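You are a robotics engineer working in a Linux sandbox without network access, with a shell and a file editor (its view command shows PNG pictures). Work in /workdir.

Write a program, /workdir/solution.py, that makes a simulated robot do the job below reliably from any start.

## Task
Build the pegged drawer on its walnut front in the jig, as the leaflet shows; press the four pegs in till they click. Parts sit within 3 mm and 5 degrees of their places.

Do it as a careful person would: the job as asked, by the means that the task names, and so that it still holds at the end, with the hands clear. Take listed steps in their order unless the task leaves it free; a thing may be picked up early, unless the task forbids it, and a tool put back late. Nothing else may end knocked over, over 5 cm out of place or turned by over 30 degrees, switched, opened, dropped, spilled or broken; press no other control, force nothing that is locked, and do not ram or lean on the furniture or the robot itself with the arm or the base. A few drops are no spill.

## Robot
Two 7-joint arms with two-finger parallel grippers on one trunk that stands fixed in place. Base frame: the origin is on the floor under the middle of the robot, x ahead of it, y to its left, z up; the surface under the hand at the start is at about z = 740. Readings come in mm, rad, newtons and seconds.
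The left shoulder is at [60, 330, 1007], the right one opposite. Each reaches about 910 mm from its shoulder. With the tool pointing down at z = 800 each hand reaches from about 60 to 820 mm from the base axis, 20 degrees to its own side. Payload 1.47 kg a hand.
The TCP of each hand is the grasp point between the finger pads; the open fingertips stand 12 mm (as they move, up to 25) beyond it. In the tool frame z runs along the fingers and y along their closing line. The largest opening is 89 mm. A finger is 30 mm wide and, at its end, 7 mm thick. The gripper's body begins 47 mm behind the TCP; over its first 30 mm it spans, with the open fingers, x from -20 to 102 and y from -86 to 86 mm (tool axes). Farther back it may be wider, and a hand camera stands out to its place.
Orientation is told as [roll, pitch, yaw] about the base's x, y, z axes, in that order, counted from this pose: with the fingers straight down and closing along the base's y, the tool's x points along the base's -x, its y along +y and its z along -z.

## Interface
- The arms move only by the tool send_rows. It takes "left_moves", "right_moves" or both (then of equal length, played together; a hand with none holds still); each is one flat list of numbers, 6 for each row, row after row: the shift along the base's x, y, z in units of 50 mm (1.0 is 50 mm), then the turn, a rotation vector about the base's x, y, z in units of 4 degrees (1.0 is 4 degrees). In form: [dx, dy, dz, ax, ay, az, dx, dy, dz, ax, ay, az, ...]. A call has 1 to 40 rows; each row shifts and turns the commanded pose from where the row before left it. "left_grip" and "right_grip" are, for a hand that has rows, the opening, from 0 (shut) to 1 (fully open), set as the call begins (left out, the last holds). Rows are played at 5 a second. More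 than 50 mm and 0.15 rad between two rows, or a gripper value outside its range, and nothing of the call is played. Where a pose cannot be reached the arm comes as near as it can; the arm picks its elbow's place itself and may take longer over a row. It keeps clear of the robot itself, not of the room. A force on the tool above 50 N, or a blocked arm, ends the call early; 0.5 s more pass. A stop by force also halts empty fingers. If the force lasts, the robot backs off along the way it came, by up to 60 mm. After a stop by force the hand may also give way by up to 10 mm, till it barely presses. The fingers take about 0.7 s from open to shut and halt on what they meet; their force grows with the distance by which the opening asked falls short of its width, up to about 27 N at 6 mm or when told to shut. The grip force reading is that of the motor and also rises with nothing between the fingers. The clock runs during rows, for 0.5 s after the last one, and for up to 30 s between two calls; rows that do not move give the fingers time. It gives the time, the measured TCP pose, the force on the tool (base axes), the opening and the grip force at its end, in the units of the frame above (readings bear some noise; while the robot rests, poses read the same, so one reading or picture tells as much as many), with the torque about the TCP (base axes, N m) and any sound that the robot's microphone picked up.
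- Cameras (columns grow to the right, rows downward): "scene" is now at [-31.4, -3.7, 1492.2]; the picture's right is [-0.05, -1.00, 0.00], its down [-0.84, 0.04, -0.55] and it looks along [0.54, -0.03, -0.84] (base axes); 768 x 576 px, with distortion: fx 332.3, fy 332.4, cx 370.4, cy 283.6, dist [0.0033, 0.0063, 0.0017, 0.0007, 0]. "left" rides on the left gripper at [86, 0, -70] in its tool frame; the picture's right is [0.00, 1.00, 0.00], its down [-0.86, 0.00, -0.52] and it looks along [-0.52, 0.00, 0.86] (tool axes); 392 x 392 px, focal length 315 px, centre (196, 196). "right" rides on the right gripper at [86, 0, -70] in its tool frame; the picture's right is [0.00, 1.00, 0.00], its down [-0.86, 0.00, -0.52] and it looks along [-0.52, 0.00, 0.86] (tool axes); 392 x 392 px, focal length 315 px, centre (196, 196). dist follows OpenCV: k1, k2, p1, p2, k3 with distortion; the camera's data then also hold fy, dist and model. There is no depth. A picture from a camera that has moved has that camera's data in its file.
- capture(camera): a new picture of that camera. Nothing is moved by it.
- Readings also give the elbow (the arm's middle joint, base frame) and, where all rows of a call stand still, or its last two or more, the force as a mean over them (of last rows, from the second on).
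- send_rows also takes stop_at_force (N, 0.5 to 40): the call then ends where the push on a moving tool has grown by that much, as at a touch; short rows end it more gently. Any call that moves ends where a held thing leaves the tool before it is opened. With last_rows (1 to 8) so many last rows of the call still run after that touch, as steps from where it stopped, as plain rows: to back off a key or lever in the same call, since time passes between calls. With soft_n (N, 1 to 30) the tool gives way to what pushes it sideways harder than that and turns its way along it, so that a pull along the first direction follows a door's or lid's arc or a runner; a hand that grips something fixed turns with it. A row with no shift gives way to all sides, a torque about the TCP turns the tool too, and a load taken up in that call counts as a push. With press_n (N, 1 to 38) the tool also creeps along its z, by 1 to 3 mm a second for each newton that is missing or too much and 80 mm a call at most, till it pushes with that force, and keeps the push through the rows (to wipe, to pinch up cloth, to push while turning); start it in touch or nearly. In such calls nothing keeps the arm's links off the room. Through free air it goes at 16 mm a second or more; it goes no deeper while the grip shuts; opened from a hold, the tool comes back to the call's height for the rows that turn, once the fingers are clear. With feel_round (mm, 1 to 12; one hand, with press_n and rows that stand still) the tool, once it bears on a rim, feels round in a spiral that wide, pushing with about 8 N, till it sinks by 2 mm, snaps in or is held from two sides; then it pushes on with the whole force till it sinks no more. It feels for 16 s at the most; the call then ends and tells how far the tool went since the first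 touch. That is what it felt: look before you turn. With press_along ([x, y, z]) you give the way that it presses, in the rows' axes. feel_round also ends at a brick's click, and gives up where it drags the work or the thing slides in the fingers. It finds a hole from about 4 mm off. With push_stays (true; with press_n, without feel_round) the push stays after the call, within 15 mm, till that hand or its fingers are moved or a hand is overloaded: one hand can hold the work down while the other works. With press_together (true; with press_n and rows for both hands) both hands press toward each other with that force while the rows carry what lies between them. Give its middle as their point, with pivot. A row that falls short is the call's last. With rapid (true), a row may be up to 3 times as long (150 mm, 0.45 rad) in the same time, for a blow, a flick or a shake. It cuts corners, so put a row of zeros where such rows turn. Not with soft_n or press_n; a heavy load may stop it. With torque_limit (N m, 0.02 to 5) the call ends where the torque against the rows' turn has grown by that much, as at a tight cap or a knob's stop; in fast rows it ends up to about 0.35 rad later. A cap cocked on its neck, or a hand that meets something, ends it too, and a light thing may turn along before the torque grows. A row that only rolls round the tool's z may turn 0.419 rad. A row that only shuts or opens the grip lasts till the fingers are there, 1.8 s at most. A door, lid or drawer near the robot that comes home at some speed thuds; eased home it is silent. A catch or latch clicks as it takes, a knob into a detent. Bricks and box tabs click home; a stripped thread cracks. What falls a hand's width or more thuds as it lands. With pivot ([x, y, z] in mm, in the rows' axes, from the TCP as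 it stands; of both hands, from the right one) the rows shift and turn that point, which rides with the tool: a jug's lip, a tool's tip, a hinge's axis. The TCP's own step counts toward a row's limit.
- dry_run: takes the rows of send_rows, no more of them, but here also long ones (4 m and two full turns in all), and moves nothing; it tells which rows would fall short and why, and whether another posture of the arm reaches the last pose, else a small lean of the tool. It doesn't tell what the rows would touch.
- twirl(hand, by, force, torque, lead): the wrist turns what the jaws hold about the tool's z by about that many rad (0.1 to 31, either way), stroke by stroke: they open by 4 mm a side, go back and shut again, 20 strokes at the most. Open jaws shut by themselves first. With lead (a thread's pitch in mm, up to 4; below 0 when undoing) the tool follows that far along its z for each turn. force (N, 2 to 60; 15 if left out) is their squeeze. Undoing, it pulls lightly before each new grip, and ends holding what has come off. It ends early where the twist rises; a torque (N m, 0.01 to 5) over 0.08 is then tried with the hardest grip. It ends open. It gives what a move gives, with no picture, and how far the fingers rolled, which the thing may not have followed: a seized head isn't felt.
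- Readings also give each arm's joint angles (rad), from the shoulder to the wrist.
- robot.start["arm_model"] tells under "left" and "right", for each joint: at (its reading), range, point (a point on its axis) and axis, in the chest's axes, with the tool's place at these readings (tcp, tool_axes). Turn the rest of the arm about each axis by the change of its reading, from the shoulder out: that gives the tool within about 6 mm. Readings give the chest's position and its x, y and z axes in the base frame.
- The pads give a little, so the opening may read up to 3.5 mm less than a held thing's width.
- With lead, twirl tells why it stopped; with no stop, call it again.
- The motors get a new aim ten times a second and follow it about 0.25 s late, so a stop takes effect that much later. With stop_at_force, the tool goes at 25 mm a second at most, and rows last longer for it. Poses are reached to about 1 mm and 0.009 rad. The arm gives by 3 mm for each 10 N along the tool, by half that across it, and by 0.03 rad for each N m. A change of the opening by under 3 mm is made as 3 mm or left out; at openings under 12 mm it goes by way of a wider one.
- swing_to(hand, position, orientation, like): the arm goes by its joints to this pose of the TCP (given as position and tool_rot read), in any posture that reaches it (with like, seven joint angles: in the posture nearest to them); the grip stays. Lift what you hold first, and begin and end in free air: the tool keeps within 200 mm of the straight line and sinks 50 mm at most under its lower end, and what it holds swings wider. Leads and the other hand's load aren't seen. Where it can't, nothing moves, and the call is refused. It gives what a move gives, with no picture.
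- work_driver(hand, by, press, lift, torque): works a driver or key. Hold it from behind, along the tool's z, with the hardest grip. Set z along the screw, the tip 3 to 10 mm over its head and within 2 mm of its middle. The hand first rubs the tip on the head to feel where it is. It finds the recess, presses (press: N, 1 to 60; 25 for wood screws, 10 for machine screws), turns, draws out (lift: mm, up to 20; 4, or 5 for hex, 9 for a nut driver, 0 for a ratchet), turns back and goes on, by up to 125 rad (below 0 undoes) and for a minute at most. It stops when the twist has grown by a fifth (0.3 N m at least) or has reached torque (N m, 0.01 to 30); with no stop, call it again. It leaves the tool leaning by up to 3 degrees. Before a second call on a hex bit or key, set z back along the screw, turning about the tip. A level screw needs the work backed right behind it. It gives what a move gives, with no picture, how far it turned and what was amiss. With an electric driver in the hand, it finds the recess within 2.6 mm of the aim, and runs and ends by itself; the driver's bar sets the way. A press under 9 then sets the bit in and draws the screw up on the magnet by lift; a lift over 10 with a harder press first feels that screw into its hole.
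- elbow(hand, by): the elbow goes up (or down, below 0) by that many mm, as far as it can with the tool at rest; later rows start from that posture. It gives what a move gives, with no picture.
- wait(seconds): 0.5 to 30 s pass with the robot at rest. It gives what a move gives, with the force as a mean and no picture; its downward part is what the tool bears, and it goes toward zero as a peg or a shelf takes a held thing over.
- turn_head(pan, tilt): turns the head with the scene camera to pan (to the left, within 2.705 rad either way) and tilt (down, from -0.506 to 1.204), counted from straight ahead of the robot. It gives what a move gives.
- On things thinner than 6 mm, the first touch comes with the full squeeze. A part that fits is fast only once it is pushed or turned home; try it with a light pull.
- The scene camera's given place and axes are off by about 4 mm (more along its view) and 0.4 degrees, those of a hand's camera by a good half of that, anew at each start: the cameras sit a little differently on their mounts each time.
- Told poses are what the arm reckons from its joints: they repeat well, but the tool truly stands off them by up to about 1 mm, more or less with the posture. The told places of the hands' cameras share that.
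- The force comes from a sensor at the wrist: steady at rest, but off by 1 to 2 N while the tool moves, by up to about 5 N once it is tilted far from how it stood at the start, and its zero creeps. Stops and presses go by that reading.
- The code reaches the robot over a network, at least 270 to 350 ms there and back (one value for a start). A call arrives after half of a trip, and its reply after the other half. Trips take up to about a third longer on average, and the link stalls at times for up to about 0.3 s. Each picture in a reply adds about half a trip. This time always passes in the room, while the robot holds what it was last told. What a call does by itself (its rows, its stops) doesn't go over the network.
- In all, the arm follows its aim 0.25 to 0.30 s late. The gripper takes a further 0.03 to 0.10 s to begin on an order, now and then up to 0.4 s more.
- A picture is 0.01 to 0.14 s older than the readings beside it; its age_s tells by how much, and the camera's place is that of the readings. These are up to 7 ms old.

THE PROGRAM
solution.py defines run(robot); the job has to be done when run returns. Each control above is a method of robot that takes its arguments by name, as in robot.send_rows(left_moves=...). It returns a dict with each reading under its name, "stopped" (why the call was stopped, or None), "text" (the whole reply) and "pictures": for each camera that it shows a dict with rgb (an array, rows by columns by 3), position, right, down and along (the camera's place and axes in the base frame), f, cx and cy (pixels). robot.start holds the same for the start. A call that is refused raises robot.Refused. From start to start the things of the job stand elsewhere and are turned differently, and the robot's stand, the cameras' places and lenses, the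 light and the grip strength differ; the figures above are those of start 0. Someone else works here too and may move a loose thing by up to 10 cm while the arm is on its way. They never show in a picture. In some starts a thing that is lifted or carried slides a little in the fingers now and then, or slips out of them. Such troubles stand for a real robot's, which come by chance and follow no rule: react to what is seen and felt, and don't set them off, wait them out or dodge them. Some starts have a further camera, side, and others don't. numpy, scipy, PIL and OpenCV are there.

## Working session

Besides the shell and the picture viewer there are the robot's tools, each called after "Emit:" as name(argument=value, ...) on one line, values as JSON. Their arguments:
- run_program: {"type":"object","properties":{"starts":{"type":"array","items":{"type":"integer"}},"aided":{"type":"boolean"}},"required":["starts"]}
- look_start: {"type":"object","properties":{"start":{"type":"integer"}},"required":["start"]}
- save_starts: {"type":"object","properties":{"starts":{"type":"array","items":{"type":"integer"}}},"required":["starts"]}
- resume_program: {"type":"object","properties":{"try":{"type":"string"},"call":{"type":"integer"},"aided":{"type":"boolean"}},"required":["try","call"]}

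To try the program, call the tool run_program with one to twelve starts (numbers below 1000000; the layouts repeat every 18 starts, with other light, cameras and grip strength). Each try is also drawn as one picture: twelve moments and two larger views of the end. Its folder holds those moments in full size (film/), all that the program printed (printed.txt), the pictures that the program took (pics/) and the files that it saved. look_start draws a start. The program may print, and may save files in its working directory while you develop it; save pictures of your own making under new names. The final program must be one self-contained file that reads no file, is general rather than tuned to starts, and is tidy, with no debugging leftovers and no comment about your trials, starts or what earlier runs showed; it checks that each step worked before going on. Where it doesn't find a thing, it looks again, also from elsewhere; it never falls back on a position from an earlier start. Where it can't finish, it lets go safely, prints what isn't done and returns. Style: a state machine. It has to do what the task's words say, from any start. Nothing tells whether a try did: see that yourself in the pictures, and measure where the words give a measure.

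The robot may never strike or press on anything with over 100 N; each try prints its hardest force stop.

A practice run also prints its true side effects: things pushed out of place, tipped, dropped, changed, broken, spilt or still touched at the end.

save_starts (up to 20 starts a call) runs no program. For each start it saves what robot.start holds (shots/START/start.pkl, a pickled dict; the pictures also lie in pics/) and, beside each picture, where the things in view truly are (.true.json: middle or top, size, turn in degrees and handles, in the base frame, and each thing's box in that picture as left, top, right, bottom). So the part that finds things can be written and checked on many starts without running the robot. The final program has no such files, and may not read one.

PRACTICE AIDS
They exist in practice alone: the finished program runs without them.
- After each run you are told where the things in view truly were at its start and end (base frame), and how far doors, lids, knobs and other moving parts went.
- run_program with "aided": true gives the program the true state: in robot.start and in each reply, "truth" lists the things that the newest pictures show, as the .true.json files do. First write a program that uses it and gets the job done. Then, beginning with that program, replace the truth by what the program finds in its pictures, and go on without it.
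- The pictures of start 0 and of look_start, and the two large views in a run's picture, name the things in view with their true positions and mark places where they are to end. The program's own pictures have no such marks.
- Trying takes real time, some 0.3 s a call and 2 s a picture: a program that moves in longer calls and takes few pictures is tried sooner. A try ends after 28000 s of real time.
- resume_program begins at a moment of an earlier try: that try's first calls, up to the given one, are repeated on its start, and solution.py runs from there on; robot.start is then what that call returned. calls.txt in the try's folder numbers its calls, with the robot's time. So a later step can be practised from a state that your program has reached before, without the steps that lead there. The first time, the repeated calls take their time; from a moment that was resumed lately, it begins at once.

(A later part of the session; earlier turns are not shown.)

```bash
cd /workdir && wc -l src/*.py && cat src/a_geometry.py src/b_vision.py
```

```text
   295 src/a_geometry.py
   270 src/b_vision.py
   225 src/c_finding.py
   494 src/d_arm.py
   320 src/e_cell.py
   564 src/f_job.py
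   126 src/g_run.py
  2294 total
"""Build the pegged drawer on its front in the jig.

The parts are found in the head camera's picture and then measured by fitting their edges in the
pictures of the hand cameras. While one hand seats a part, the other one watches the joint.
Lengths are in mm and forces in N; angles are in degrees unless a name says rad.
"""
import enum
import functools
import itertools

import cv2
import numpy as np
from scipy.optimize import least_squares
from scipy.spatial import cKDTree
from scipy.spatial.transform import Rotation

X, Y, Z = np.eye(3)
TABLE = 740.0


class Trouble(Exception):
    """A step did not work as planned."""


# ---------------------------------------------------------------- geometry

def norm(vector):
    return np.linalg.norm(vector, axis=-1)


def unit(vector):
    return vector / np.maximum(norm(vector), 1e-9)[..., None]


def turn(vector):
    """The rotation matrix of a rotation vector in degrees."""
    return Rotation.from_rotvec(np.radians(vector)).as_matrix()


def turn_of(matrix):
    return np.degrees(Rotation.from_matrix(matrix).as_rotvec())


def turn_between(a, b):
    """The shortest rotation vector that takes direction a to direction b."""
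    axis = np.cross(a, b)
    return unit(axis) * np.degrees(np.arctan2(norm(axis), np.dot(a, b)))


def angle_between(a, b):
    return np.degrees(np.arctan2(norm(np.cross(a, b)), np.dot(a, b)))


def heading(vector):
    return np.degrees(np.arctan2(vector[1], vector[0]))


def level(angle):
    """The level direction with that heading."""
    return turn(angle * Z) @ X


def raised_direction(azimuth, elevation):
    return turn(azimuth * Z) @ turn(-elevation * Y) @ X


def wrap(angle):
    return (angle + 180) % 360 - 180


def span(half, step):
    count = int(round(half / step))
    return np.arange(-count, count + 1) * step


class Pose:
    """A rigid placement with origin p and axes R. Calling it places points; adding shifts it."""

    def __init__(self, p=(0, 0, 0), R=None):
        self.p = np.array(p, float)
        self.R = np.eye(3) if R is None else np.array(R, float)

    def __call__(self, points):
        return np.asarray(points, float) @ self.R.T + self.p

    def __matmul__(self, other):
        return Pose(self(other.p), self.R @ other.R)

    def __add__(self, shift):
        return Pose(self.p + shift, self.R)

    def __sub__(self, shift):
        return Pose(self.p - shift, self.R)

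    def local(self, points):
        return (np.asarray(points, float) - self.p) @ self.R

    def inverse(self):
        return Pose(-self.p @ self.R, self.R.T)

    def turned(self, vector, about=None):
        about = self.p if about is None else about
        R = turn(vector)
        return Pose(about + R @ (self.p - about), R @ self.R)

    def stepped(self, step, frame):
        """This pose after a shift and turn (six numbers) along and about the axes of frame."""
        return self.turned(frame.R @ step[3:], frame.p) + frame.R @ step[:3]

    def way_to(self, other):
        return other.p - self.p, turn_of(other.R @ self.R.T)

    def near(self, other, shift, angle):
        way = self.way_to(other)
        return bool(norm(way[0]) <= shift and norm(way[1]) <= angle)

    def blend(self, other, share):
        shift, rotation = self.way_to(other)
        return self.turned(share * rotation) + share * shift


def placed(point, yaw=0.0):
    return Pose(point, turn(yaw * Z))


def lattice(low, high, step):
    """Points on the faces of a box, at most step apart."""
    marks = [np.linspace(a, b, int(np.ceil((b - a) / step)) + 1) for a, b in zip(low, high)]
    points = np.stack(np.meshgrid(*marks), -1).reshape(-1, 3)
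    return points[((points == low) | (points == high)).any(1)]


def circle(centre, radius):
    """Points and tangents of a level circle."""
    angles = np.linspace(0, 2 * np.pi, int(5 * radius), endpoint=False)
    out = np.stack([np.cos(angles), np.sin(angles), 0 * angles], 1)
    return centre + radius * out, np.cross(Z, out)


class Block:
    """A box (x0, x1, y0, y1, z0, z1) with disjoint boxes cut from it and holes (x, y, z, radius).

    Edges where the function vague is true are not looked for in pictures.
    """

    def __init__(self, box, cuts=(), holes=(), vague=None, colour=None):
        self.vague, self.colour = vague, colour
        self.boxes = np.array([box, *cuts], float).reshape(-1, 3, 2)
        self.low, self.high = self.boxes[0].T
        self.holes = np.array(holes, float).reshape(-1, 4)
        self.sampled = None

    def solid(self, points):
        within = ((points[..., None, :] > self.boxes[..., 0]) & (points[..., None, :] < self.boxes[..., 1])).all(-1)
        return within[..., 0] & ~within[..., 1:].any(-1)

    def edges(self, eye):
        """Points and tangents along the sharp edges."""
        if self.sampled is None:
            marks = [np.unique(self.boxes[:, k]) for k in range(3)]
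            pieces = [circle(hole[:3], hole[3]) for hole in self.holes]
            for k in range(3):
                along, first, second = np.roll(np.eye(3), -k, 0)
                steps = np.arange(self.low[k] + 0.53, self.high[k], 1.0)[:, None] * along
                for a, b in itertools.product(marks[(k + 1) % 3], marks[(k + 2) % 3]):
                    points = steps + a * first + b * second
                    filled = sum(self.solid(points + 0.01 * (i * first + j * second)).astype(int)
                                 for i in (-1, 1) for j in (-1, 1))
                    points = points[filled % 2 == 1]
                    pieces.append((points, 0 * points + along))
            points, tangents = (np.vstack(piece) for piece in zip(*pieces))
            sharp = ~self.vague(*points.T) if self.vague else slice(None)
            self.sampled = points[sharp], tangents[sharp]
        return self.sampled

    def skin(self, step):
        return lattice(self.low, self.high, step)

    def passage(self, points, eye):
        """How far the sight line from each point to the eye runs through the material."""
        rays = eye - points
        rays = np.where(abs(rays) < 1e-9, 1e-9, rays)
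        cross = (self.boxes[None] - points[:, None, :, None]) / rays[:, None, :, None]
        inside = (cross.max(3).min(2).clip(0, 1) - cross.min(3).max(2).clip(0, 1)).clip(0)
        return (inside[:, 0] - inside[:, 1:].sum(1)) * norm(rays)

    def distance(self, points):
        out = np.maximum(self.low - points, points - self.high)
        return norm(out.clip(0)) + out.max(-1).clip(None, 0)


class Turned:
    """A solid of revolution about z, given by the (z, radius) corners of its profile."""

    def __init__(self, profile, rims, colour):
        self.colour = colour
        self.heights, self.radii = np.array(profile, float).T
        self.low = np.array([-self.radii.max(), -self.radii.max(), self.heights[0]])
        self.high = np.array([self.radii.max(), self.radii.max(), self.heights[-1]])
        self.rims = [circle(self.heights[i] * Z, self.radii[i]) for i in rims]

    def radius(self, height):
        return np.interp(height, self.heights, self.radii, left=0, right=0)

    def solid(self, points):
        return norm(points[..., :2]) < self.radius(points[..., 2])

    def edges(self, eye):
        """Points and tangents along the rims and along the outline as the eye sees it."""
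        heights = np.arange(self.low[2] + 0.5, self.high[2], 1.0)
        heights = heights[abs(self.radius(heights + 0.4) - self.radius(heights - 0.4)) < 0.1]
        across = self.radius(heights)[:, None] * unit(np.cross(Z, eye))
        pieces = self.rims + [(heights[:, None] * Z + way * across, 0 * across + Z) for way in (-1, 1)]
        return tuple(np.vstack(piece) for piece in zip(*pieces))

    def skin(self, step):
        heights = np.linspace(self.low[2], self.high[2], int((self.high[2] - self.low[2]) / step) + 2)
        return np.vstack([heights[:, None] * Z + self.radius(heights)[:, None] * level(way) for way in range(0, 360, 45)])

    def passage(self, points, eye):
        rays = unit(eye - points)
        reach = norm(self.high - self.low) / 2
        nearest = (((self.low + self.high) / 2 - points) * rays).sum(1)
        steps = nearest[:, None] + span(reach, 0.5)
        trail = points[:, None] + steps[..., None] * rays[:, None]
        return 0.5 * ((norm(trail[..., :2]) < self.radius(trail[..., 2]) - 0.1) & (steps > 0)).sum(1)

    def distance(self, points):
        height = points[..., 2].clip(self.low[2], self.high[2])
        out, beyond = norm(points[..., :2]) - self.radius(height), abs(points[..., 2] - height)
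        return np.where(beyond > 0, np.hypot(out.clip(0), beyond), out)


class Body:
    """A shape at a pose."""

    def __init__(self, name, shape, pose=None):
        self.name, self.shape, self.pose = name, shape, pose
        self.rest = None    # the pose at which a part was last seen to sit in the drawer

    def middle(self):
        return self.pose((self.shape.low + self.shape.high) / 2)

    def corners(self):
        return self.pose(list(itertools.product(*zip(self.shape.low, self.shape.high))))

    def skin(self):
        return self.pose(self.shape.skin(self.size() / 14))

    def size(self):
        return norm(self.shape.high - self.shape.low)

    def long_axis(self):
        return int(np.argmax(self.shape.high - self.shape.low))

    def upright(self):
        return self.pose.R[2, 2] > 0.95

    def distance(self, points):
        return self.shape.distance(self.pose.local(points))


# ---------------------------------------------------------------- the drawer's parts
# Each part's axes are those of the finished drawer: x toward the grooves, y along the front, z up.

PITCH = 107.5               # from the drawer's middle to the middle of a side
HOUSING_DEPTH = 9.0
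SHOULDER = 161.0            # the height of a side under the back
PEG_LENGTH, PEG_SHANK = 38.0, 28.0
PEG_SLOPE = 6.0             # of a peg that lies on the table
PEG_ROWS = (-15.0, 13.5)    # the pegs' places along x, from the middle of the front

FRONT = Block((-42, 42, -125, 125, -18, 0),
              [(-28.4, 38.4, way * PITCH - 7.9, way * PITCH + 7.9, -HOUSING_DEPTH, 0) for way in (-1, 1)]
              + [(26.1, 31.9, 7.9 - PITCH, PITCH - 7.9, -6, 0)], [(-12, 0, 0, 12)], lambda x, y, z: z < -9.5, 'walnut')
SIDES = {way: Block((-33, 33, -7.5, 7.5, 0, 171),
                    [(-33, 21, -7.5, 7.5, SHOULDER, 171), (21, 27, *sorted((-7.5 * way, -1.5 * way)), 0, 171)],
                    [(row - 5, 0, SHOULDER, 4.3) for row in PEG_ROWS], colour='maple') for way in (1, -1)}
BACK = Block((-29, 29, -122, 122, -15, 0),
             [(-25.6, 29, way * PITCH - 8.1, way * PITCH + 8.1, -15, -10) for way in (-1, 1)],
             [(row + 3, way * PITCH, z, 4.3) for row in PEG_ROWS for way in (-1, 1) for z in (0, -10)], colour='maple')
BOTTOM = Block((-2.5, 2.5, -105.5, 105.5, -89, 89), vague=lambda x, y, z: (abs(y) > 100) & (z < -83), colour='maple')
PEG = Turned([(0, 3), (1.5, 4), (PEG_SHANK, 4), (PEG_SHANK + 0.01, 6.5), (37, 6.5), (PEG_LENGTH, 5.5)],
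             rims=(0, 3, 5), colour='walnut')

# The fixtures have their origins on the table. The leaflet's origin is the middle of its foot.
JIG = Block((-66, 66, -155, 155, 0, 12), colour='maple')
JIG_BARS = [Block((-62, 62, -90, 90, 12, 24), colour='grey'), Block((-30, 30, -145, 145, 12, 24), colour='grey')]
SIDE_STAND = Block((-59, 47, -61.5, 61.5, 0, 30), colour='grey')
BOTTOM_STAND = Block((-24, 24, -120, 120, 0, 30), colour='grey')
RACK_HOLES = (-54, -18, 18, 54)
RACK = Block((-20, 20, -75.5, 75.5, 0, 24), holes=[(0, y, 24, 4.3) for y in RACK_HOLES], colour='grey')
LEAFLET = Block((0, 4, -210, 210, 0, 306))
RAIL = Block((-4, 30, -700, 700, 0, 110))
LEAFLET_PROP = Block((110, 193, -210, 210, 0, 190))


# ---------------------------------------------------------------- pictures

class View:
    """A picture with its camera, which truly stands a small step (slack) off its told pose."""

    def __init__(self, picture, mount=None, screens=()):
        axes = Rotation.from_matrix(np.array([picture['right'], picture['down'], picture['along']]).T).as_matrix()
        self.place(Pose(picture['position'], axes) @ (mount or Pose()))
        self.focal = np.array([picture['f'], picture.get('fy', picture['f'])])
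        self.centre = np.array([picture['cx'], picture['cy']]) - 0.5
        self.screens = list(screens)
        image = np.ascontiguousarray(picture['rgb'])
        if picture.get('dist') is not None:
            lens = np.array([[self.focal[0], 0, self.centre[0]], [0, self.focal[1], self.centre[1]], [0, 0, 1]])
            image = cv2.undistort(image, lens, np.array(picture['dist'], float))
        self.image = image.astype(np.float32)
        self.size = np.array(image.shape[1::-1])
        self.slopes, self.colours = {}, None

    def place(self, told, slack=np.zeros(6)):
        self.told, self.slack, self.pose = told, np.array(slack), told.stepped(slack, told)

    def project(self, points):
        local = self.pose.local(points)
        return self.centre + self.focal * local[..., :2] / np.maximum(local[..., 2:], 1)

    def ray(self, pixels):
        flat = (np.asarray(pixels, float) - self.centre) / self.focal
        return unit(np.concatenate([flat, np.ones_like(flat[..., :1])], -1)) @ self.pose.R.T

    def land(self, pixels, height):
        """Where the pixels' rays meet that height."""
        rays = self.ray(pixels)
        return self.pose.p + rays * (height - self.pose.p[2]) / rays[..., 2:]

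    def frames(self, points, margin=3):
        pixels = self.project(points)
        return ((pixels > margin) & (pixels < self.size - 1 - margin)).all(-1) & (self.pose.local(points)[..., 2] > 20)

    def shows(self, points, bodies):
        """Which points lie in the picture with none of the bodies or grippers before them."""
        shown = self.frames(points)
        shown[shown] = in_sight(points[shown], self.pose.p, [*bodies, *self.screens])
        return shown

    def contrast(self, pixels, normals, blur):
        """How sharply the colour changes at the pixels along the normals."""
        if blur not in self.slopes:
            smooth = cv2.GaussianBlur(self.image, (0, 0), blur)
            self.slopes[blur] = [cv2.Scharr(smooth, -1, *way, scale=np.hypot(blur, 0.7) / 32) for way in ((1, 0), (0, 1))]
        across, down = (sample(slope, pixels, cv2.INTER_CUBIC) for slope in self.slopes[blur])
        return norm(across * normals[..., :1] + down * normals[..., 1:])

    def grain(self, pixels):
        """The least contrast that counts as an edge at these pixels."""
        return 0.2 * np.sqrt(sample(self.image, pixels).mean(-1) + 10)


def in_sight(points, eye, bodies):
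    """Which points have none of the bodies between them and the eye."""
    free = np.ones(len(points), bool)
    if len(points):
        centre = points.mean(0)
        line, spread = np.linspace(centre, eye, 12), norm(points - centre).max() + norm(eye - centre) / 22
        for body in bodies:
            if body.distance(line).min() < spread:
                free[free] = body.shape.passage(body.pose.local(points[free]), body.pose.local(eye)) < 0.6
    return free


def sample(image, pixels, method=cv2.INTER_LINEAR, outside=0.0):
    flat = np.asarray(pixels, np.float32).reshape(-1, 2)
    padded = np.resize(flat, (len(flat) // 1024 + 1, 1024, 2))
    values = cv2.remap(image, padded, None, method, borderValue=outside)
    return values.reshape(-1, *image.shape[2:])[:len(flat)].reshape(*pixels.shape[:-1], *image.shape[2:])


def picture_normals(view, points, tangents):
    along = view.project(points + 0.5 * tangents) - view.project(points - 0.5 * tangents)
    return unit(along)[..., ::-1] * (-1, 1), norm(along)


def outline(view, body, others=(), spacing=2.5):
    """Points and tangents of the body's edges that the view shows, clear of one another."""
    points, tangents = body.shape.edges(body.pose.local(view.pose.p))
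    points, tangents = body.pose(points), tangents @ body.pose.R.T
    shown = view.shows(points, [body] + [other for other in others if other is not body])
    points, tangents = points[shown], tangents[shown]
    if len(points) < 2:
        return points, tangents
    pixels = view.project(points)
    normals, _ = picture_normals(view, points, tangents)
    keep = np.ones(len(points), bool)
    i, j = cKDTree(pixels).query_pairs(2.2, output_type='ndarray').T
    crowded = abs(((pixels[i] - pixels[j]) * normals[i]).sum(1)) > 0.7
    keep[i[crowded]] = keep[j[crowded]] = False
    _, first = np.unique(np.floor(pixels[keep] / spacing), axis=0, return_index=True)
    return points[keep][first], tangents[keep][first]


def edge_offsets(view, points, tangents, reach):
    """For each point, the normal in the picture and how far along it the best edge lies (nan: none)."""
    normals, _ = picture_normals(view, points, tangents)
    steps = span(reach + 0.5, 0.5)
    trail = view.project(points)[:, None] + steps[:, None] * normals[:, None]
    sideways = normals[:, None, ::-1] * (1, -1)
    profile = sum(view.contrast(trail + k * sideways, normals[:, None], 0.7) for k in (-1, 0, 1)) / 3
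    profile /= view.grain(trail).mean(1, keepdims=True)
    before, here, after = profile[:, :-2], profile[:, 1:-1], profile[:, 2:]
    merit = np.sqrt(here) * np.exp(-(steps[1:-1] / reach) ** 2) * ((here >= before) & (here > after) & (here > 1))
    best = np.arange(len(points)), merit.argmax(1)
    bend = np.minimum(before[best] - 2 * here[best] + after[best], -1e-9)
    offsets = steps[1:-1][best[1]] + 0.25 * (before[best] - after[best]) / bend
    return normals, np.where(merit[best] > 0, offsets, np.nan), here[best]


def agreement(views, body, others=()):
    """The share of the body's visible edges that the pictures confirm, and the number of points tried."""
    offsets = np.concatenate([edge_offsets(view, *outline(view, body, others), 1.5)[1] for view in views])
    return (np.mean(abs(offsets) < 0.8) if len(offsets) else 0.0), len(offsets)


def support(views, body, others=()):
    """Evidence for the body's pose: sharp edges where they should be count for it, and missing ones against it."""
    total = 0.0
    for view in views:
        _, offsets, contrast = edge_offsets(view, *outline(view, body, others), 1.5)
        total += np.sum((abs(offsets) < 0.8) * contrast / (contrast + 4) - 0.3)
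    return total


def search(views, bodies, others, frame, ranges, doubt=np.zeros(6)):
    """Move the bodies together to the best of a grid of poses, by their edges and colours.

    ranges gives (half width, step) for some of the six axes of frame; doubt is what a unit of each costs, as a share of the score.
    """
    if not ranges:
        return
    steps = np.zeros((1, 6))
    for axis, (half, step) in ranges.items():
        steps = (steps[:, None] + span(half, step)[:, None] * np.eye(6)[axis]).reshape(-1, 6)
    turns = turn(steps[:, 3:] @ frame.R.T)
    score, scenery = np.zeros(len(steps)), [*bodies, *(other for other in others if other not in bodies)]
    for view, body in itertools.product(views, bodies):
        points, tangents = outline(view, body, scenery)
        if not len(points):
            continue
        weight, thinned = len(points), slice(None, None, len(points) // 250 + 1)
        normals, _ = picture_normals(view, points[thinned], tangents[thinned])
        inner = patches(view, body, scenery) if body.shape.colour else points[:0]
        points = np.vstack([points[thinned], inner[::len(inner) // 150 + 1]])
        tint = likeness(view, body.shape.colour) if len(inner) else None
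        for chunk in np.array_split(np.arange(len(steps)), len(steps) // 1000 + 1):
            moved = (points - frame.p) @ turns[chunk].transpose(0, 2, 1) + frame(steps[chunk, :3])[:, None]
            on_edges, on_faces = np.split(view.project(moved), [len(normals)], axis=1)
            contrast = view.contrast(on_edges, normals, 1.2) / view.grain(on_edges)
            score[chunk] += weight * (contrast / (contrast + 4)).mean(1)
            if len(inner):
                score[chunk] += weight * COLOUR_WEIGHT * sample(tint, on_faces).mean(1)
    best = steps[(score - score.max() * (abs(steps) @ doubt)).argmax()]
    for body in bodies:
        body.pose = body.pose.stepped(best, frame)


COLOUR_WEIGHT, EDGE_WEIGHT = 0.4, 0.6
POSTURE_PLAY = np.array([0.7, 0.7, 0.7, 0.12, 0.12, 0.12])
MOUNT_PLAY = np.array([3, 3, 3, 0.4, 0.4, 0.4])


def adjust(views, freedom, others=(), reaches=(4, 3, 2, 1.5, 1.5), mount_play=MOUNT_PLAY * 1e-3, focus=None):
    """Fit bodies and cameras to the edges in the pictures; returns the shift common to the cameras.

    freedom maps each body to a frame and to how far it may be off along and about that frame's axes.
    Edges near the point focus count most.
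    """
    bodies = list(freedom)
    scenery = bodies + [other for other in others if other not in freedom]
    play = np.concatenate([freedom[body][1] for body in bodies] + [POSTURE_PLAY] * len(views) + [mount_play])
    state = np.zeros(len(play))
    parts = state.reshape(-1, 6)
    parts[len(bodies):-1] = [view.slack for view in views]
    starts = [body.pose for body in bodies] + [view.told for view in views]

    def leverage(pull, points, frame):
        return np.hstack([pull @ frame.R, np.radians(np.cross(points - frame.p, pull)) @ frame.R])

    @functools.lru_cache
    def edges(view, body, place):
        """The visible edges in the body's axes, found anew only when it has moved to another place."""
        points, tangents = outline(view, body, scenery)
        return body.pose.local(points), tangents @ body.pose.R

    for reach in reaches:
        rows, offsets, weights = [np.zeros((0, len(play)))], [[]], [[]]
        for (v, view), (b, body) in itertools.product(enumerate(views, len(bodies)), enumerate(bodies)):
            points, tangents = edges(view, body, tuple(np.round(parts[b] / 1.5)))
            points, tangents = body.pose(points), tangents @ body.pose.R.T
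            normals, offset, contrast = edge_offsets(view, points, tangents, reach)
            found = ~np.isnan(offset)
            points, normals = points[found], normals[found]
            pull = np.stack([((view.project(points + 0.5 * axis) - view.project(points - 0.5 * axis)) * normals).sum(1)
                             for axis in (X, Y, Z)], 1)
            row = np.zeros((len(points), len(parts), 6))
            frame = freedom[body][0]
            row[:, b] = leverage(pull, points, frame + frame.R @ parts[b, :3])
            row[:, v] = row[:, -1] = -leverage(pull, points, view.pose)
            rows.append(row.reshape(len(points), len(play)))
            offsets.append(offset[found])
            nearness = 1.0 if focus is None else 0.25 + 3 / (1 + (norm(points - focus) / 40) ** 2)
            weights.append(nearness * contrast[found] / (contrast[found] + 3))
        rows, offsets, weights = np.vstack(rows), np.concatenate(offsets), np.concatenate(weights)
        change = np.zeros(len(play))
        for tolerance in reach * np.array([0.6, 0.4, 0.3, 0.25]):
            weighted = rows.T * (EDGE_WEIGHT * weights / (1 + ((offsets - rows @ change) / tolerance) ** 2))
            change = np.linalg.solve(weighted @ rows + np.diag(play ** -2), weighted @ offsets - state / play ** 2)
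        state += change
        for k, body in enumerate(bodies):
            body.pose = starts[k].stepped(parts[k], freedom[body][0])
        for k, view in enumerate(views, len(bodies)):
            view.place(starts[k].stepped(parts[-1], starts[k]), parts[k])
    return Pose(parts[-1, :3], turn(parts[-1, 3:]))


def calibrate(views, front, others=()):
    """Fit the front, and how the camera sits on its mount, to views of the front from several sides."""
    corners = front.corners()
    marks, frame = front.pose.local(corners), front.pose
    told, seen = [view.told for view in views], []
    for view in views:
        front.pose = frame
        search([view], [front], others, frame, {0: (25, 1.5), 1: (25, 1.5), 5: (3, 1.5)})
        search([view], [front], others, front.pose, {0: (4, 0.8), 1: (4, 0.8), 2: (6, 1.5), 5: (1.5, 0.5)})
        adjust([view], {front: (front.pose, np.array([3, 3, 3, 0.3, 0.3, 1]))}, others, (3, 2, 1.5))
        seen.append(view.project(front.pose(marks)))
    play = np.concatenate([(20, 20, 1, 0.05, 0.05, 3), MOUNT_PLAY])

    def misses(state):
        front.pose = frame.stepped(state[:6], frame)
        for view, pose in zip(views, told):
            view.place(pose.stepped(state[6:], pose))
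        return np.concatenate([state / play] + [(view.project(front.pose(marks)) - pixels).ravel()
                                                for view, pixels in zip(views, seen)])

    state = least_squares(misses, np.zeros(12), loss='soft_l1').x
    misses(state)
    rest = adjust(views, {front: (front.pose, play[:6])}, others, (3, 2, 1.5, 1.5), MOUNT_PLAY)
    return Pose(state[6:9], turn(state[9:])) @ rest


# ---------------------------------------------------------------- the gripper's outline

FINGER = 30.0   # a finger's width


def fingertip(width):
    """How far the fingertips stand beyond the TCP at that opening."""
    return np.interp(width, (0, 27, 45, 58, 71, 80, 89), (25, 24.3, 22.8, 21, 18, 15.3, 12))


def gripper_boxes(width):
    """Boxes in the tool frame that cover the gripper, the camera's housing last."""
    tip, half = fingertip(width), width / 2
    finger = [(7, tip - 10, tip), (8, tip - 18, tip - 10), (13, tip - 38, tip - 18)]
    boxes = [(-FINGER / 2, FINGER / 2, *sorted((way * half, way * (half + y))), z0, z1) for y, z0, z1 in finger for way in (-1, 1)]
    for way in (-1, 1):
        boxes.append((-20, 20, *sorted((way * (half + 2), way * (half + 26))), tip - 62, tip - 38))
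        boxes.append((-23, 23, *sorted((way * 15, way * max(half + 42, 62))), -85, tip - 62))
    return boxes + [(-58, -40, -21, 21, -125, -76), (-40, 40, -58, 58, -160, -75), (40, 106, -24, 24, -125, -47)]
```

```bash
cd /workdir && cat src/f_job.py | head -480
```

```text
# ---------------------------------------------------------------- fitting the parts

class Grip:
    """A hold on a part. In the given frame the pads hold a point, the tool leans about its closing line,
    and the fingers' lowest corners reach that far below the point."""

    def __init__(self, cost, point, reach, yaw, lean, thickness, gap=10, frame=Pose()):
        pose = tool_at((0, 0, 0), yaw, lean * level(yaw + 90))
        across, _, along = -pose.R[2]
        inset = min(FINGER, reach / max(abs(across), 1e-6)) / 2
        pad = (np.sign(across) * (FINGER / 2 - inset), 0, fingertip(thickness) - (reach - inset * abs(across)) / along)
        self.pose = frame @ (pose + (point - pose(pad)))
        self.cost, self.thickness, self.opening = cost, thickness, thickness + 2 * gap


def slant(tool):
    """A cost for not pointing straight down."""
    tilt = angle_between(tool.R[:, 2], -Z)
    return tilt / 45 + (tilt / 45) ** 2 if tilt < 58 else np.inf


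DITHER = [(0, 0), (0, 0), (0, 0), (1, 1), (-1, -1), (-1, 1), (1, -1), (2, 0), (-2, 0), (0, 2), (0, -2), (0, 0)]


class Fitting:
    """The work of putting one part in its place."""

    lift = approach = None      # how far the part is lifted; from how far the fingers come
    hover = 30                  # how far over its place the part is first held
    spins = (0 * Z,)            # the turns that leave the part as it is
    lies = ()                   # the turns after which it can rest on the table
    holds = (0,)                # where along its length, from its middle, it may be held when it lies; the best first
    gap = 9                     # how far the open fingers then stand off it
    wobble = STANDING           # how far the part may be off where it stands
    heights = (0,)              # about how far over its place it may stick, and still be pressed home
    leans = 0                   # how far it may then lean

    def __init__(self, cell, part):
        self.cell, self.part = cell, part
        self.arm = self.grip = self.origin = self.watcher = self.post = None
        self.done = False
        self.setbacks = 0
        self.spoilt = []        # the arms and tool poses with which the part has been tried

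    def burden(self, arm, poses, opening, limit):
        """A cost for holding the tool at the poses, or infinity if it is impossible or above the limit."""
        if min(map(arm.chain.spare, poses)) < 12:
            return np.inf
        strain = max(map(arm.chain.strain, poses))
        if strain >= limit:
            return np.inf
        obstacles = self.cell.things([self.part]) + [Body('table', self.cell.table.shape, Pose(Z))]
        room = min(arm.room(pose, opening, obstacles) for pose in poses)
        return strain + 2 / (room + 1) if room > -0.5 else np.inf

    def plan(self, places=None):
        """Choose the hand and the grip that can take the part and bring it to the places; tells whether there is one."""
        part, screens = self.part, self.cell.things([self.part])
        spins, places = [Pose(R=turn(spin)) for spin in self.spins], places or self.places()
        best, least, skin = None, np.inf, part.skin()
        options = [(grip.cost + slant(part.pose @ grip.pose) + min(slant(places[0] @ spin @ grip.pose) for spin in spins), grip)
                   for grip in self.grips()]
        options = [(cost + norm(part.pose.p - arm.chain.shoulder) / 150, arm, grip) for cost, grip in options for arm in self.cell.arms]
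        for cost, arm, grip in sorted(options, key=lambda option: option[0]):
            if cost >= least:
                break
            tool = part.pose @ grip.pose
            cost += 4 * sum(other is arm and tool.near(pose, 25, 35) for other, pose in self.spoilt)
            cost += self.burden(arm, [tool, tool @ Pose(-25 * Z), tool + self.lift * Z], grip.opening, least - cost)
            if cost < least:
                cost += 5 * max(0, 0.5 - arm.sight(tool @ Pose(-self.approach * Z), skin[norm(skin - tool.p) < 70], screens))
            for spin in spins if cost < least else ():
                tools = [place @ spin @ grip.pose for place in places]
                total = cost + norm(tool.way_to(tools[0])[1]) / 360
                total += self.burden(arm, tools, grip.opening, least - total) if slant(tools[0]) < np.inf else np.inf
                if total < least:
                    best, least = (arm, grip, spin), total
        if best:
            self.arm, self.grip, spin = best
            part.pose, self.grip.pose = part.pose @ spin.inverse(), spin @ self.grip.pose
            note('plan', part.name, self.arm.name, least, self.grip.pose)
        return bool(best)

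    def grips(self):
        """Grips across the part, from any face that is not turned down."""
        shape, pose, grips = self.part.shape, self.part.pose, []
        for along, up, way in itertools.product(range(3), range(3), (1, -1)):
            axes = np.eye(3)[along], np.cross(way * np.eye(3)[up], np.eye(3)[along]), way * np.eye(3)[up]
            length, width, height = abs(np.array(axes)) @ (shape.high - shape.low)
            if along != up and width < 75 and way * pose.R[2, up] > -0.3:
                frame, reach = Pose((shape.low + shape.high) / 2, np.array(axes).T), min(height / 2, 15)
                holds = self.holds if length > 100 else (0,)
                grips += [Grip(abs(hold - holds[0]) / 15 + 1 - way * pose.R[2, up], (hold, 0, height / 2 - reach), reach - 1.2,
                               yaw, lean, width, self.gap, frame)
                          for hold in holds for yaw in (0, 180) for lean in span(60, 7.5)]
        return [grip for grip in grips if slant(pose @ grip.pose) < np.inf
                and shape.distance(grip.pose(gripper_points(grip.opening))).min() > 4]

    def plan_shift(self):
        """Plan to lay the part down where it can be taken for fitting; returns that pose, or None."""
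        cell, part = self.cell, self.part
        others, spots = cell.things([part]), grid(cell.extent[0] + 40, cell.extent[1] - 40, 25)
        free = np.min([body.distance(spots + 5 * Z) for body in others], axis=0)
        costs = norm(spots - part.pose.p) / 200 + norm(spots - cell.front.pose.p) / 200 + 8 * np.exp(-free / (30 + part.size() / 2))
        for _ in range(5 if self.plan([part.pose]) else 0):
            spot = spots[costs.argmin()]
            costs[norm(spots - spot) < 80] = np.inf
            for lie, yaw in itertools.product(self.lies, (0, 90, -90, 180, 45, -45, 135, -135)):
                laid = Body(part.name, part.shape, placed(spot, yaw) @ Pose(R=turn(lie)))
                target = laid.pose = rested(laid) + (spot - laid.middle()) * (1, 1, 0)
                if cell.on_table(laid.skin()) and clearance(laid.skin(), others) > 15:
                    now, part.pose = part.pose, target
                    handy, part.pose = self.plan(), now
                    if handy and self.plan([target, target + self.lift * Z]):
                        return target
        return None

    def nudge(self):
        """Push the part along the table with shut fingers, away from what keeps them from gripping it."""
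        cell, part, options = self.cell, self.part, []
        others, skin, length = cell.things([part]), part.pose(part.shape.skin(4)), 35 + part.size() / 6
        for way in range(0, 360, 15):
            gaps = [clearance(skin + share * length * level(way), others) for share in np.linspace(0, 1, 9)]
            if min(gaps) > min(gaps[0], 3) - 1.5 and cell.on_table(skin + length * level(way), 25):
                frame = placed(np.append(part.middle()[:2], skin[:, 2].min() + 2), way)
                ahead, across, _ = frame.local(skin).T
                for twist, aside, lean in itertools.product((90, -90, 0, 180), (0, 0.6, -0.6), (0, 20, -20)):
                    half_width, half_depth = (FINGER / 2, 7) if twist % 180 else (7, FINGER / 2)
                    rear = ahead[abs(across - aside * half_width) < half_width].min() - half_depth - 4 - abs(lean) / 4
                    tool = Grip(0, frame((rear, aside * half_width, 0)), 0, way + twist, lean, 0).pose
                    options += [(60 / (gaps[-1] + 5) + abs(aside) + half_depth / 8 + abs(lean) / 20 + norm(tool.p - arm.chain.shoulder) / 150,
                                 arm, [tool + 30 * Z, tool, tool + (length + 4) * level(way)]) for arm in cell.arms]
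        self.arm, (above, start, end) = self.easiest(options, f'neither hand can get at the {part.name} as it lies')
        self.arm.travel(above, 0)
        if not self.arm.feel(start, 4, 4) or self.arm.pose().near(start, 2.5, 2):
            self.arm.feel(end, 8, 4)
        self.arm.line(self.arm.aim + 30 * Z + 3 * unit(start.p - end.p), 8)

    def easiest(self, options, excuse):
        """Of options (cost, arm, poses) for shut fingers, the arm and the poses of the best that is possible."""
        best, least = None, np.inf
        for cost, arm, poses in sorted(options, key=lambda option: option[0]):
            if cost < least:
                cost += self.burden(arm, poses, 0, least - cost)
            if cost < least:
                best, least = (arm, poses), cost
        if best is None:
            raise Trouble(excuse)
        return best

    def watch(self):
        """Put the other hand where its camera sees the joint while the part is brought to it."""
        other, (points, cost, distance) = self.arm.other(), self.sight()
        if self.watcher is other and other.pose().near(self.post, 3, 2):
            return
        poses = self.places() + ([] if self.arm.load else [self.part.pose + self.lift * Z])
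        ahead = [body for pose in poses for body in self.arm.bodies(pose @ self.grip.pose, self.grip.opening)]
        ahead += [Body('path', self.part.shape, pose) for pose in poses]
        marks = np.vstack([point + 12 * np.vstack([np.eye(3), -np.eye(3)[:2]]) + 3 * Z for point in points])
        self.watcher = None
        try:
            self.post = other.viewpoint(np.mean(points, axis=0), distance, cost, ahead, marks)
            other.travel(self.post, OPEN)
            self.watcher = other
        except Trouble as trouble:
            note('no watcher', trouble)
            other.park()

    def confirm(self, view):
        """Fit the part again where it waits to be taken; tells whether it is there, as far as the view can show that."""
        cell, part, before = self.cell, self.part, self.part.pose
        if len(outline(view, part, cell.things())[0]) < 25:
            return True
        if part.upright() and part.shape is not BACK:
            cell.refit([view], part, 3, 1, self.wobble)
        else:
            cell.refit_lying([view], part, 4)
        return part.pose.near(before, 8, 12) and cell.credible([view], part, 0.45 if part.shape is PEG else 0.62)

    def find_in_stand(self, stand, slot):
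        """Look for the part in its stand, and else all over the table."""
        last, self.part.pose = self.part.pose, stand.pose @ slot
        if not (last and last.near(self.part.pose, 90, 180) and self.confirm(self.cell.view_stand(stand))):
            self.part.pose = last
            self.cell.locate(self.part)

    def seen_in_place(self, views, heights):
        """Whether the views show the part in its place, or stuck at about one of the heights over it."""
        cell, part, last, fits = self.cell, self.part, self.part.pose, []
        for height in heights if views else ():
            part.pose = self.place() + height * Z
            if len(heights) > 1:
                search(views, [part], cell.things(), self.rim(), {2: (2 + heights[1] / 2, 0.7), 3: (self.leans, 3), 4: (self.leans, 3)})
            freedom = {body: (body.pose, FIXED if body is cell.front else STANDING) for body in [part, *self.partners()]}
            adjust(views, freedom, cell.things())
            above = np.clip(part.pose.p[2] - self.place().p[2], 0, 1.15 * heights[-1])
            if part.pose.near(self.place() + above * Z, 2.5, 3 + self.leans * (above > 14)) and cell.credible(views, part, 0.5):
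                fits.append((support(views, part, cell.things()), part.pose))
        part.pose = max(fits, key=lambda fit: fit[0])[1] if fits else last
        note('fitted', cell, views)
        note('in place', part.name, [round(fit[0]) for fit in fits], self.place().inverse() @ part.pose)
        return bool(fits)

    def look_at_place(self):
        """Pictures of the part's place, from beyond where the part may stick out of it."""
        part, last = self.part, self.part.pose
        part.pose = self.place() + self.heights[-1] * Z
        try:
            return self.cell.look_round(self.place()((part.shape.high[2] - 2) * Z), 150 + 0.6 * part.size())
        finally:
            part.pose = last

    def found_in_place(self):
        """Look whether a part that has left the fingers near its place has gone in there."""
        last = self.part.pose
        near = self.origin and last and norm((last.p - self.place().p)[:2]) < 40
        return bool(near) and self.seen_in_place(self.look_at_place(), self.heights)

    def take(self):
        """Grip the part as planned, after a last look at it from just above, and lift it."""
        arm, part, grip = self.arm, self.part, self.grip
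        approach = grip.pose @ Pose(-self.approach * Z)
        self.spoilt.append((arm, part.pose @ grip.pose))
        arm.travel(part.pose @ approach, grip.opening)
        if not self.confirm(arm.look()):
            raise Trouble(f'the {part.name} is not where it was')
        self.origin, goal = part.pose, part.pose @ grip.pose
        arm.line(part.pose @ approach)
        blocked = arm.feel(goal, 6, 4) and not arm.pose().near(goal, 2.5, 2)
        if blocked or abs(arm.shut() - grip.thickness + 0.3) > 2:
            self.let_go()
            raise Trouble(f'the fingers missed the {part.name}')
        tool = arm.pose()
        part.pose = tool @ Pose((goal.local(tool.p) * (-1, 0, -1))) @ grip.pose.inverse()
        arm.hold(part)
        arm.line(tool + self.lift * Z, 8)

    def measure(self, key, slid=False):
        """See how the part sits in the fingers, most exactly near its key point."""
        self.cell.measure(self.arm, self.partners(), self.watcher, self.part.pose(key), slid)

    def bring(self, pose, key):
        """Carry the part over the pose given by the function, see how it hangs, and come down to just above."""
        arm = self.arm
        arm.travel(arm.carrying(pose() + self.hover * Z))
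        self.watch()
        self.measure(key, slid=True)
        if norm((self.part.pose(key) - pose()(key))[:2]) > 4:
            arm.line(arm.carrying(pose() + 0.6 * self.hover * Z), 8)
        arm.settle(arm.carrying(pose() + 4 * Z))
        self.measure(key)

    def enter(self, pose, key, depth, dither=(0.3, 0.3)):
        """Lower the key point by depth below the pose where it meets the rim; if it catches, lift, aim anew and retry."""
        arm = self.arm
        for offset in DITHER:
            shift = self.cell.front.pose.R @ np.append(np.multiply(offset, dither), 0)
            arm.settle(arm.carrying(pose() + shift + 2.5 * Z))
            arm.send(arm.steps(arm.carrying(pose() + shift - depth * Z)))
            self.measure(key)
            miss = self.part.pose(key) - pose()(key)
            note('enter', self.part.name, miss, arm.read('wrist_force'))
            if miss[2] < -0.55 * depth:
                return
            arm.send(arm.steps(arm.aim + (depth + 2.5) * Z))
            self.measure(key)
        raise Trouble(f'the {self.part.name} does not go in')

    def let_go(self):
        arm = self.arm
        arm.open(self.grip.opening)
        arm.line(arm.pose() @ Pose(-self.approach * Z), 10)

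    def put_down(self, pose):
        """Set the held part down softly at that pose, and let go."""
        arm = self.arm
        arm.travel(arm.carrying(pose + self.lift * Z))
        arm.feel(arm.carrying(pose - 2 * Z), 4)
        self.let_go()

    def push(self, forces):
        """Press the part's top down with shut fingers; tells whether it snapped home or got there."""
        top, home = (pose(self.part.shape.high * Z) for pose in (self.part.pose, self.place()))
        options = []
        for arm, lean, twist in itertools.product(self.cell.arms, (0, 10, -10, 20, -20), span(180, 30)):
            tool = Grip(0, top, 0, tilt_and_yaw(arm.pose())[1] + twist, lean, 0).pose
            options.append((abs(lean) / 3 + abs(twist) / 90 + 2.5 * (arm is not self.arm), arm, [tool + 15 * Z, tool + (home - top)]))
        self.arm, (above, _) = self.easiest(options, f'neither hand can get at the {self.part.name} to press it')
        arm, contact = self.arm, above.local(top + 15 * Z)
        arm.travel(above, 0)
        snapped, left = False, -np.inf
        if arm.feel(above + (home[2] - top[2] - 21) * Z, 4, 3):
            snapped = arm.press(contact, forces, home - 3 * Z)
            left = arm.pose()(contact)[2] - home[2]
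        arm.send(arm.straight(arm.aim + 30 * Z, 10))
        arm.aim = arm.pose()
        note('pushed', self.part.name, snapped, left)
        return -4 < left < (2.5 if snapped else self.proud)

    def press(self):
        """Most parts need no pressing."""

    def sits(self):
        """Whether the hands' cameras show the part in its place, as they stand or else from better places."""
        views = [arm.look() for arm in self.cell.arms if not arm.pose().near(arm.home, 5, 5)]
        return self.seen_in_place(views, (0,)) or self.seen_in_place(self.look_at_place(), (0,))


class SideFitting(Fitting):
    lift, approach = 55, 55
    lies, holds = (90 * X, -90 * X), (45, 60, 30, 15, 0)

    def __init__(self, cell, way):
        super().__init__(cell, cell.sides[way])
        self.way = way

    def place(self):
        return self.cell.front.pose @ Pose((5, self.way * PITCH, -HOUSING_DEPTH))

    def places(self):
        return [self.place(), self.place() + (HOUSING_DEPTH + self.hover) * Z]

    def partners(self):
        return [self.cell.front]

    def find(self):
        self.find_in_stand(self.cell.side_stand, SIDE_SLOTS[self.way])

    def grips(self):
        deep = [Grip(-2, (0, 0, SHOULDER - 25), 15, yaw, lean, 15) for yaw in (0, 180) for lean in span(40, 10)]
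        return deep + super().grips()

    def sight(self):
        return [self.place()(HOUSING_DEPTH * Z)], from_direction(raised_direction(125 * self.arm.other().way, 36)), 190

    def seat(self):
        arm, foot = self.arm, np.zeros(3)
        self.bring(lambda: self.place() + HOUSING_DEPTH * Z, foot)
        arm.settle(arm.carrying(self.place() + (HOUSING_DEPTH + 3) * Z))
        arm.feel(arm.carrying(self.place() - 2 * Z), 5)
        if self.part.pose.p[2] > self.place().p[2] + 3:
            arm.feel_round(3, 10)
        self.measure(foot)
        note('side', self.place().inverse() @ self.part.pose)
        if self.part.pose.p[2] > self.place().p[2] + 2.5:
            raise Trouble(f'the {self.part.name} does not go into its housing')
        self.let_go()


class BackFitting(Fitting):
    lift, approach = 30, 45
    lies, holds = (0 * X, 90 * X, -90 * X), (0, 10, -10, 20, -20, 30, -30, 45, -45, 60, -60)

    def __init__(self, cell):
        super().__init__(cell, cell.back)

    def shoulder(self, way):
        """The point of a side that the middle of the back's housing comes to rest on."""
        return self.cell.sides[way].pose((-8, 0, SHOULDER))

    def place(self):
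        left, right = self.shoulder(1), self.shoulder(-1)
        return placed((left + right) / 2 + 10 * Z, heading(left - right) - 90)

    def places(self):
        return [self.place(), self.place() + (5 + self.hover) * Z]

    def partners(self):
        return [self.cell.front, *self.cell.sides.values()]

    def find(self):
        if self.setbacks or not self.part.pose:
            self.cell.locate(self.part)

    def sight(self):
        return [self.place()((-35, way * PITCH, -10)) for way in (1, -1)], from_direction(raised_direction(180, 35)), 260

    def seat(self):
        """One housing goes onto its side first; that end then steers the other. Last, the holes are lined up."""
        arm, first = self.arm, self.arm.other().way
        short = -1.5 * self.cell.front.pose.R[:, 0]

        def key(way):
            return np.array([0, way * PITCH, -15])

        def entry(way, roll):
            pose = self.place().turned(self.cell.front.pose.R @ (-first * roll, 0, 0))
            return pose + (self.shoulder(way) + short - pose(key(way)))

        self.bring(lambda: entry(first, 2.0), key(first))
        self.enter(lambda: entry(first, 2.0), key(first), 3.5, (0, 0.3))
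        for offset in DITHER:
            shift = 0.3 * offset[1] * self.cell.front.pose.R[:, 1]
            arm.send(arm.steps(arm.carrying(entry(-first, 1.7) + shift + 2.5 * Z)))
            arm.send(arm.steps(arm.carrying(entry(-first, 0) + shift - 3.8 * Z), 1.5))
            self.measure(key(-first))
            miss = self.part.pose(key(-first)) - self.shoulder(-first)
            note('second end', miss, self.part.pose(key(first)) - self.shoulder(first), arm.read('wrist_force'))
            if miss[2] < -2:
                break
        else:
            raise Trouble('the back does not go onto the second side')
        beyond = 0.3
        for _ in range(6):
            for height in (2.5, -1):
                arm.send(arm.steps(arm.carrying(self.place() @ Pose((beyond, 0, height))), 1.7))
            self.measure(np.zeros(3))
            gap = -min(self.place().local(self.part.pose(key(way)))[0] for way in (1, -1))
            note('gap', gap, beyond)
            if gap < 0.6:
                break
            beyond += 0.4 * gap
        else:
            raise Trouble('the back does not come into line with the sides')
        self.let_go()


class PegFitting(Fitting):
    lift, approach, hover = 40, 30, 20
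    spins = [spin * Z for spin in range(0, 360, 30)]
    lies, heights, leans, gap = (90 * Y,), (0, 7, 14, 21), 9, 6.5
    wobble = np.array([1, 1, 0.4, 1, 1, 0.01])
    proud = 0.3

    def __init__(self, cell, peg, way, row):
        super().__init__(cell, peg)
        self.way, self.row = way, row

    def rim(self):
        """The mouth of the back's hole."""
        return self.cell.back.pose @ Pose((self.row + 3, self.way * PITCH, 0))

    def socket(self):
        """The mouth of the side's hole under it."""
        return Pose(self.cell.sides[self.way].pose((self.row - 5, 0, SHOULDER)), self.rim().R)

    def place(self):
        return self.rim() @ Pose(-PEG_SHANK * Z)

    def places(self):
        return [self.rim() - 15 * Z, self.rim() + self.hover * Z]

    def partners(self):
        return [self.cell.front, *self.cell.sides.values(), self.cell.back]

    def find(self):
        """Take the pegs of the rack first; they are all alike."""
        cell = self.cell
        last, loose = self.part.pose, [self.part] + [peg for peg in cell.pegs if peg is not self.part and not peg.rest]
        for peg in loose:
            peg.pose = None
        view = cell.view_stand(cell.rack)
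        poses = [cell.rack.pose @ slot for slot in RACK_SLOTS[::-self.way]]
        poses = [pose for pose in poses if colouring([view], Body('peg', PEG, pose), cell.things())[0] > 0.4]
        for peg, pose in zip(loose, poses):
            peg.pose = pose
        if not poses:
            self.part.pose = last
            cell.locate(self.part)

    def grips(self):
        pose, head = self.part.pose, np.array([0, 0, 33])
        if self.part.upright():
            return [Grip(0, head, 6.7, yaw, lean, 13, self.gap) for yaw in range(0, 360, 30) for lean in span(30, 15)]
        frame, reach = pose.inverse() @ placed(pose(head), heading(pose.R[:, 2])), min(5.8, pose(head)[2] - TABLE - 1.3)
        return [Grip(0, 0 * Z, reach, yaw, lean, 13, self.gap, frame) for yaw in (0, 180) for lean in span(60, 10)]

    def sight(self):
        closing = (self.rim() @ self.grip.pose).R[:, 1]

        def cost(pose, direction):
            return abs(angle_between(direction, Z) - 60) / 15 + abs(abs(wrap(2 * (heading(direction) - heading(closing)))) / 2 - 55) / 25
        return [self.rim().p], cost, 170

    def seat(self):
        """The peg goes through the back, draws it into line with the side, and is pushed on till it holds there."""
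        arm, tip = self.arm, np.zeros(3)
        self.bring(self.rim, tip)
```

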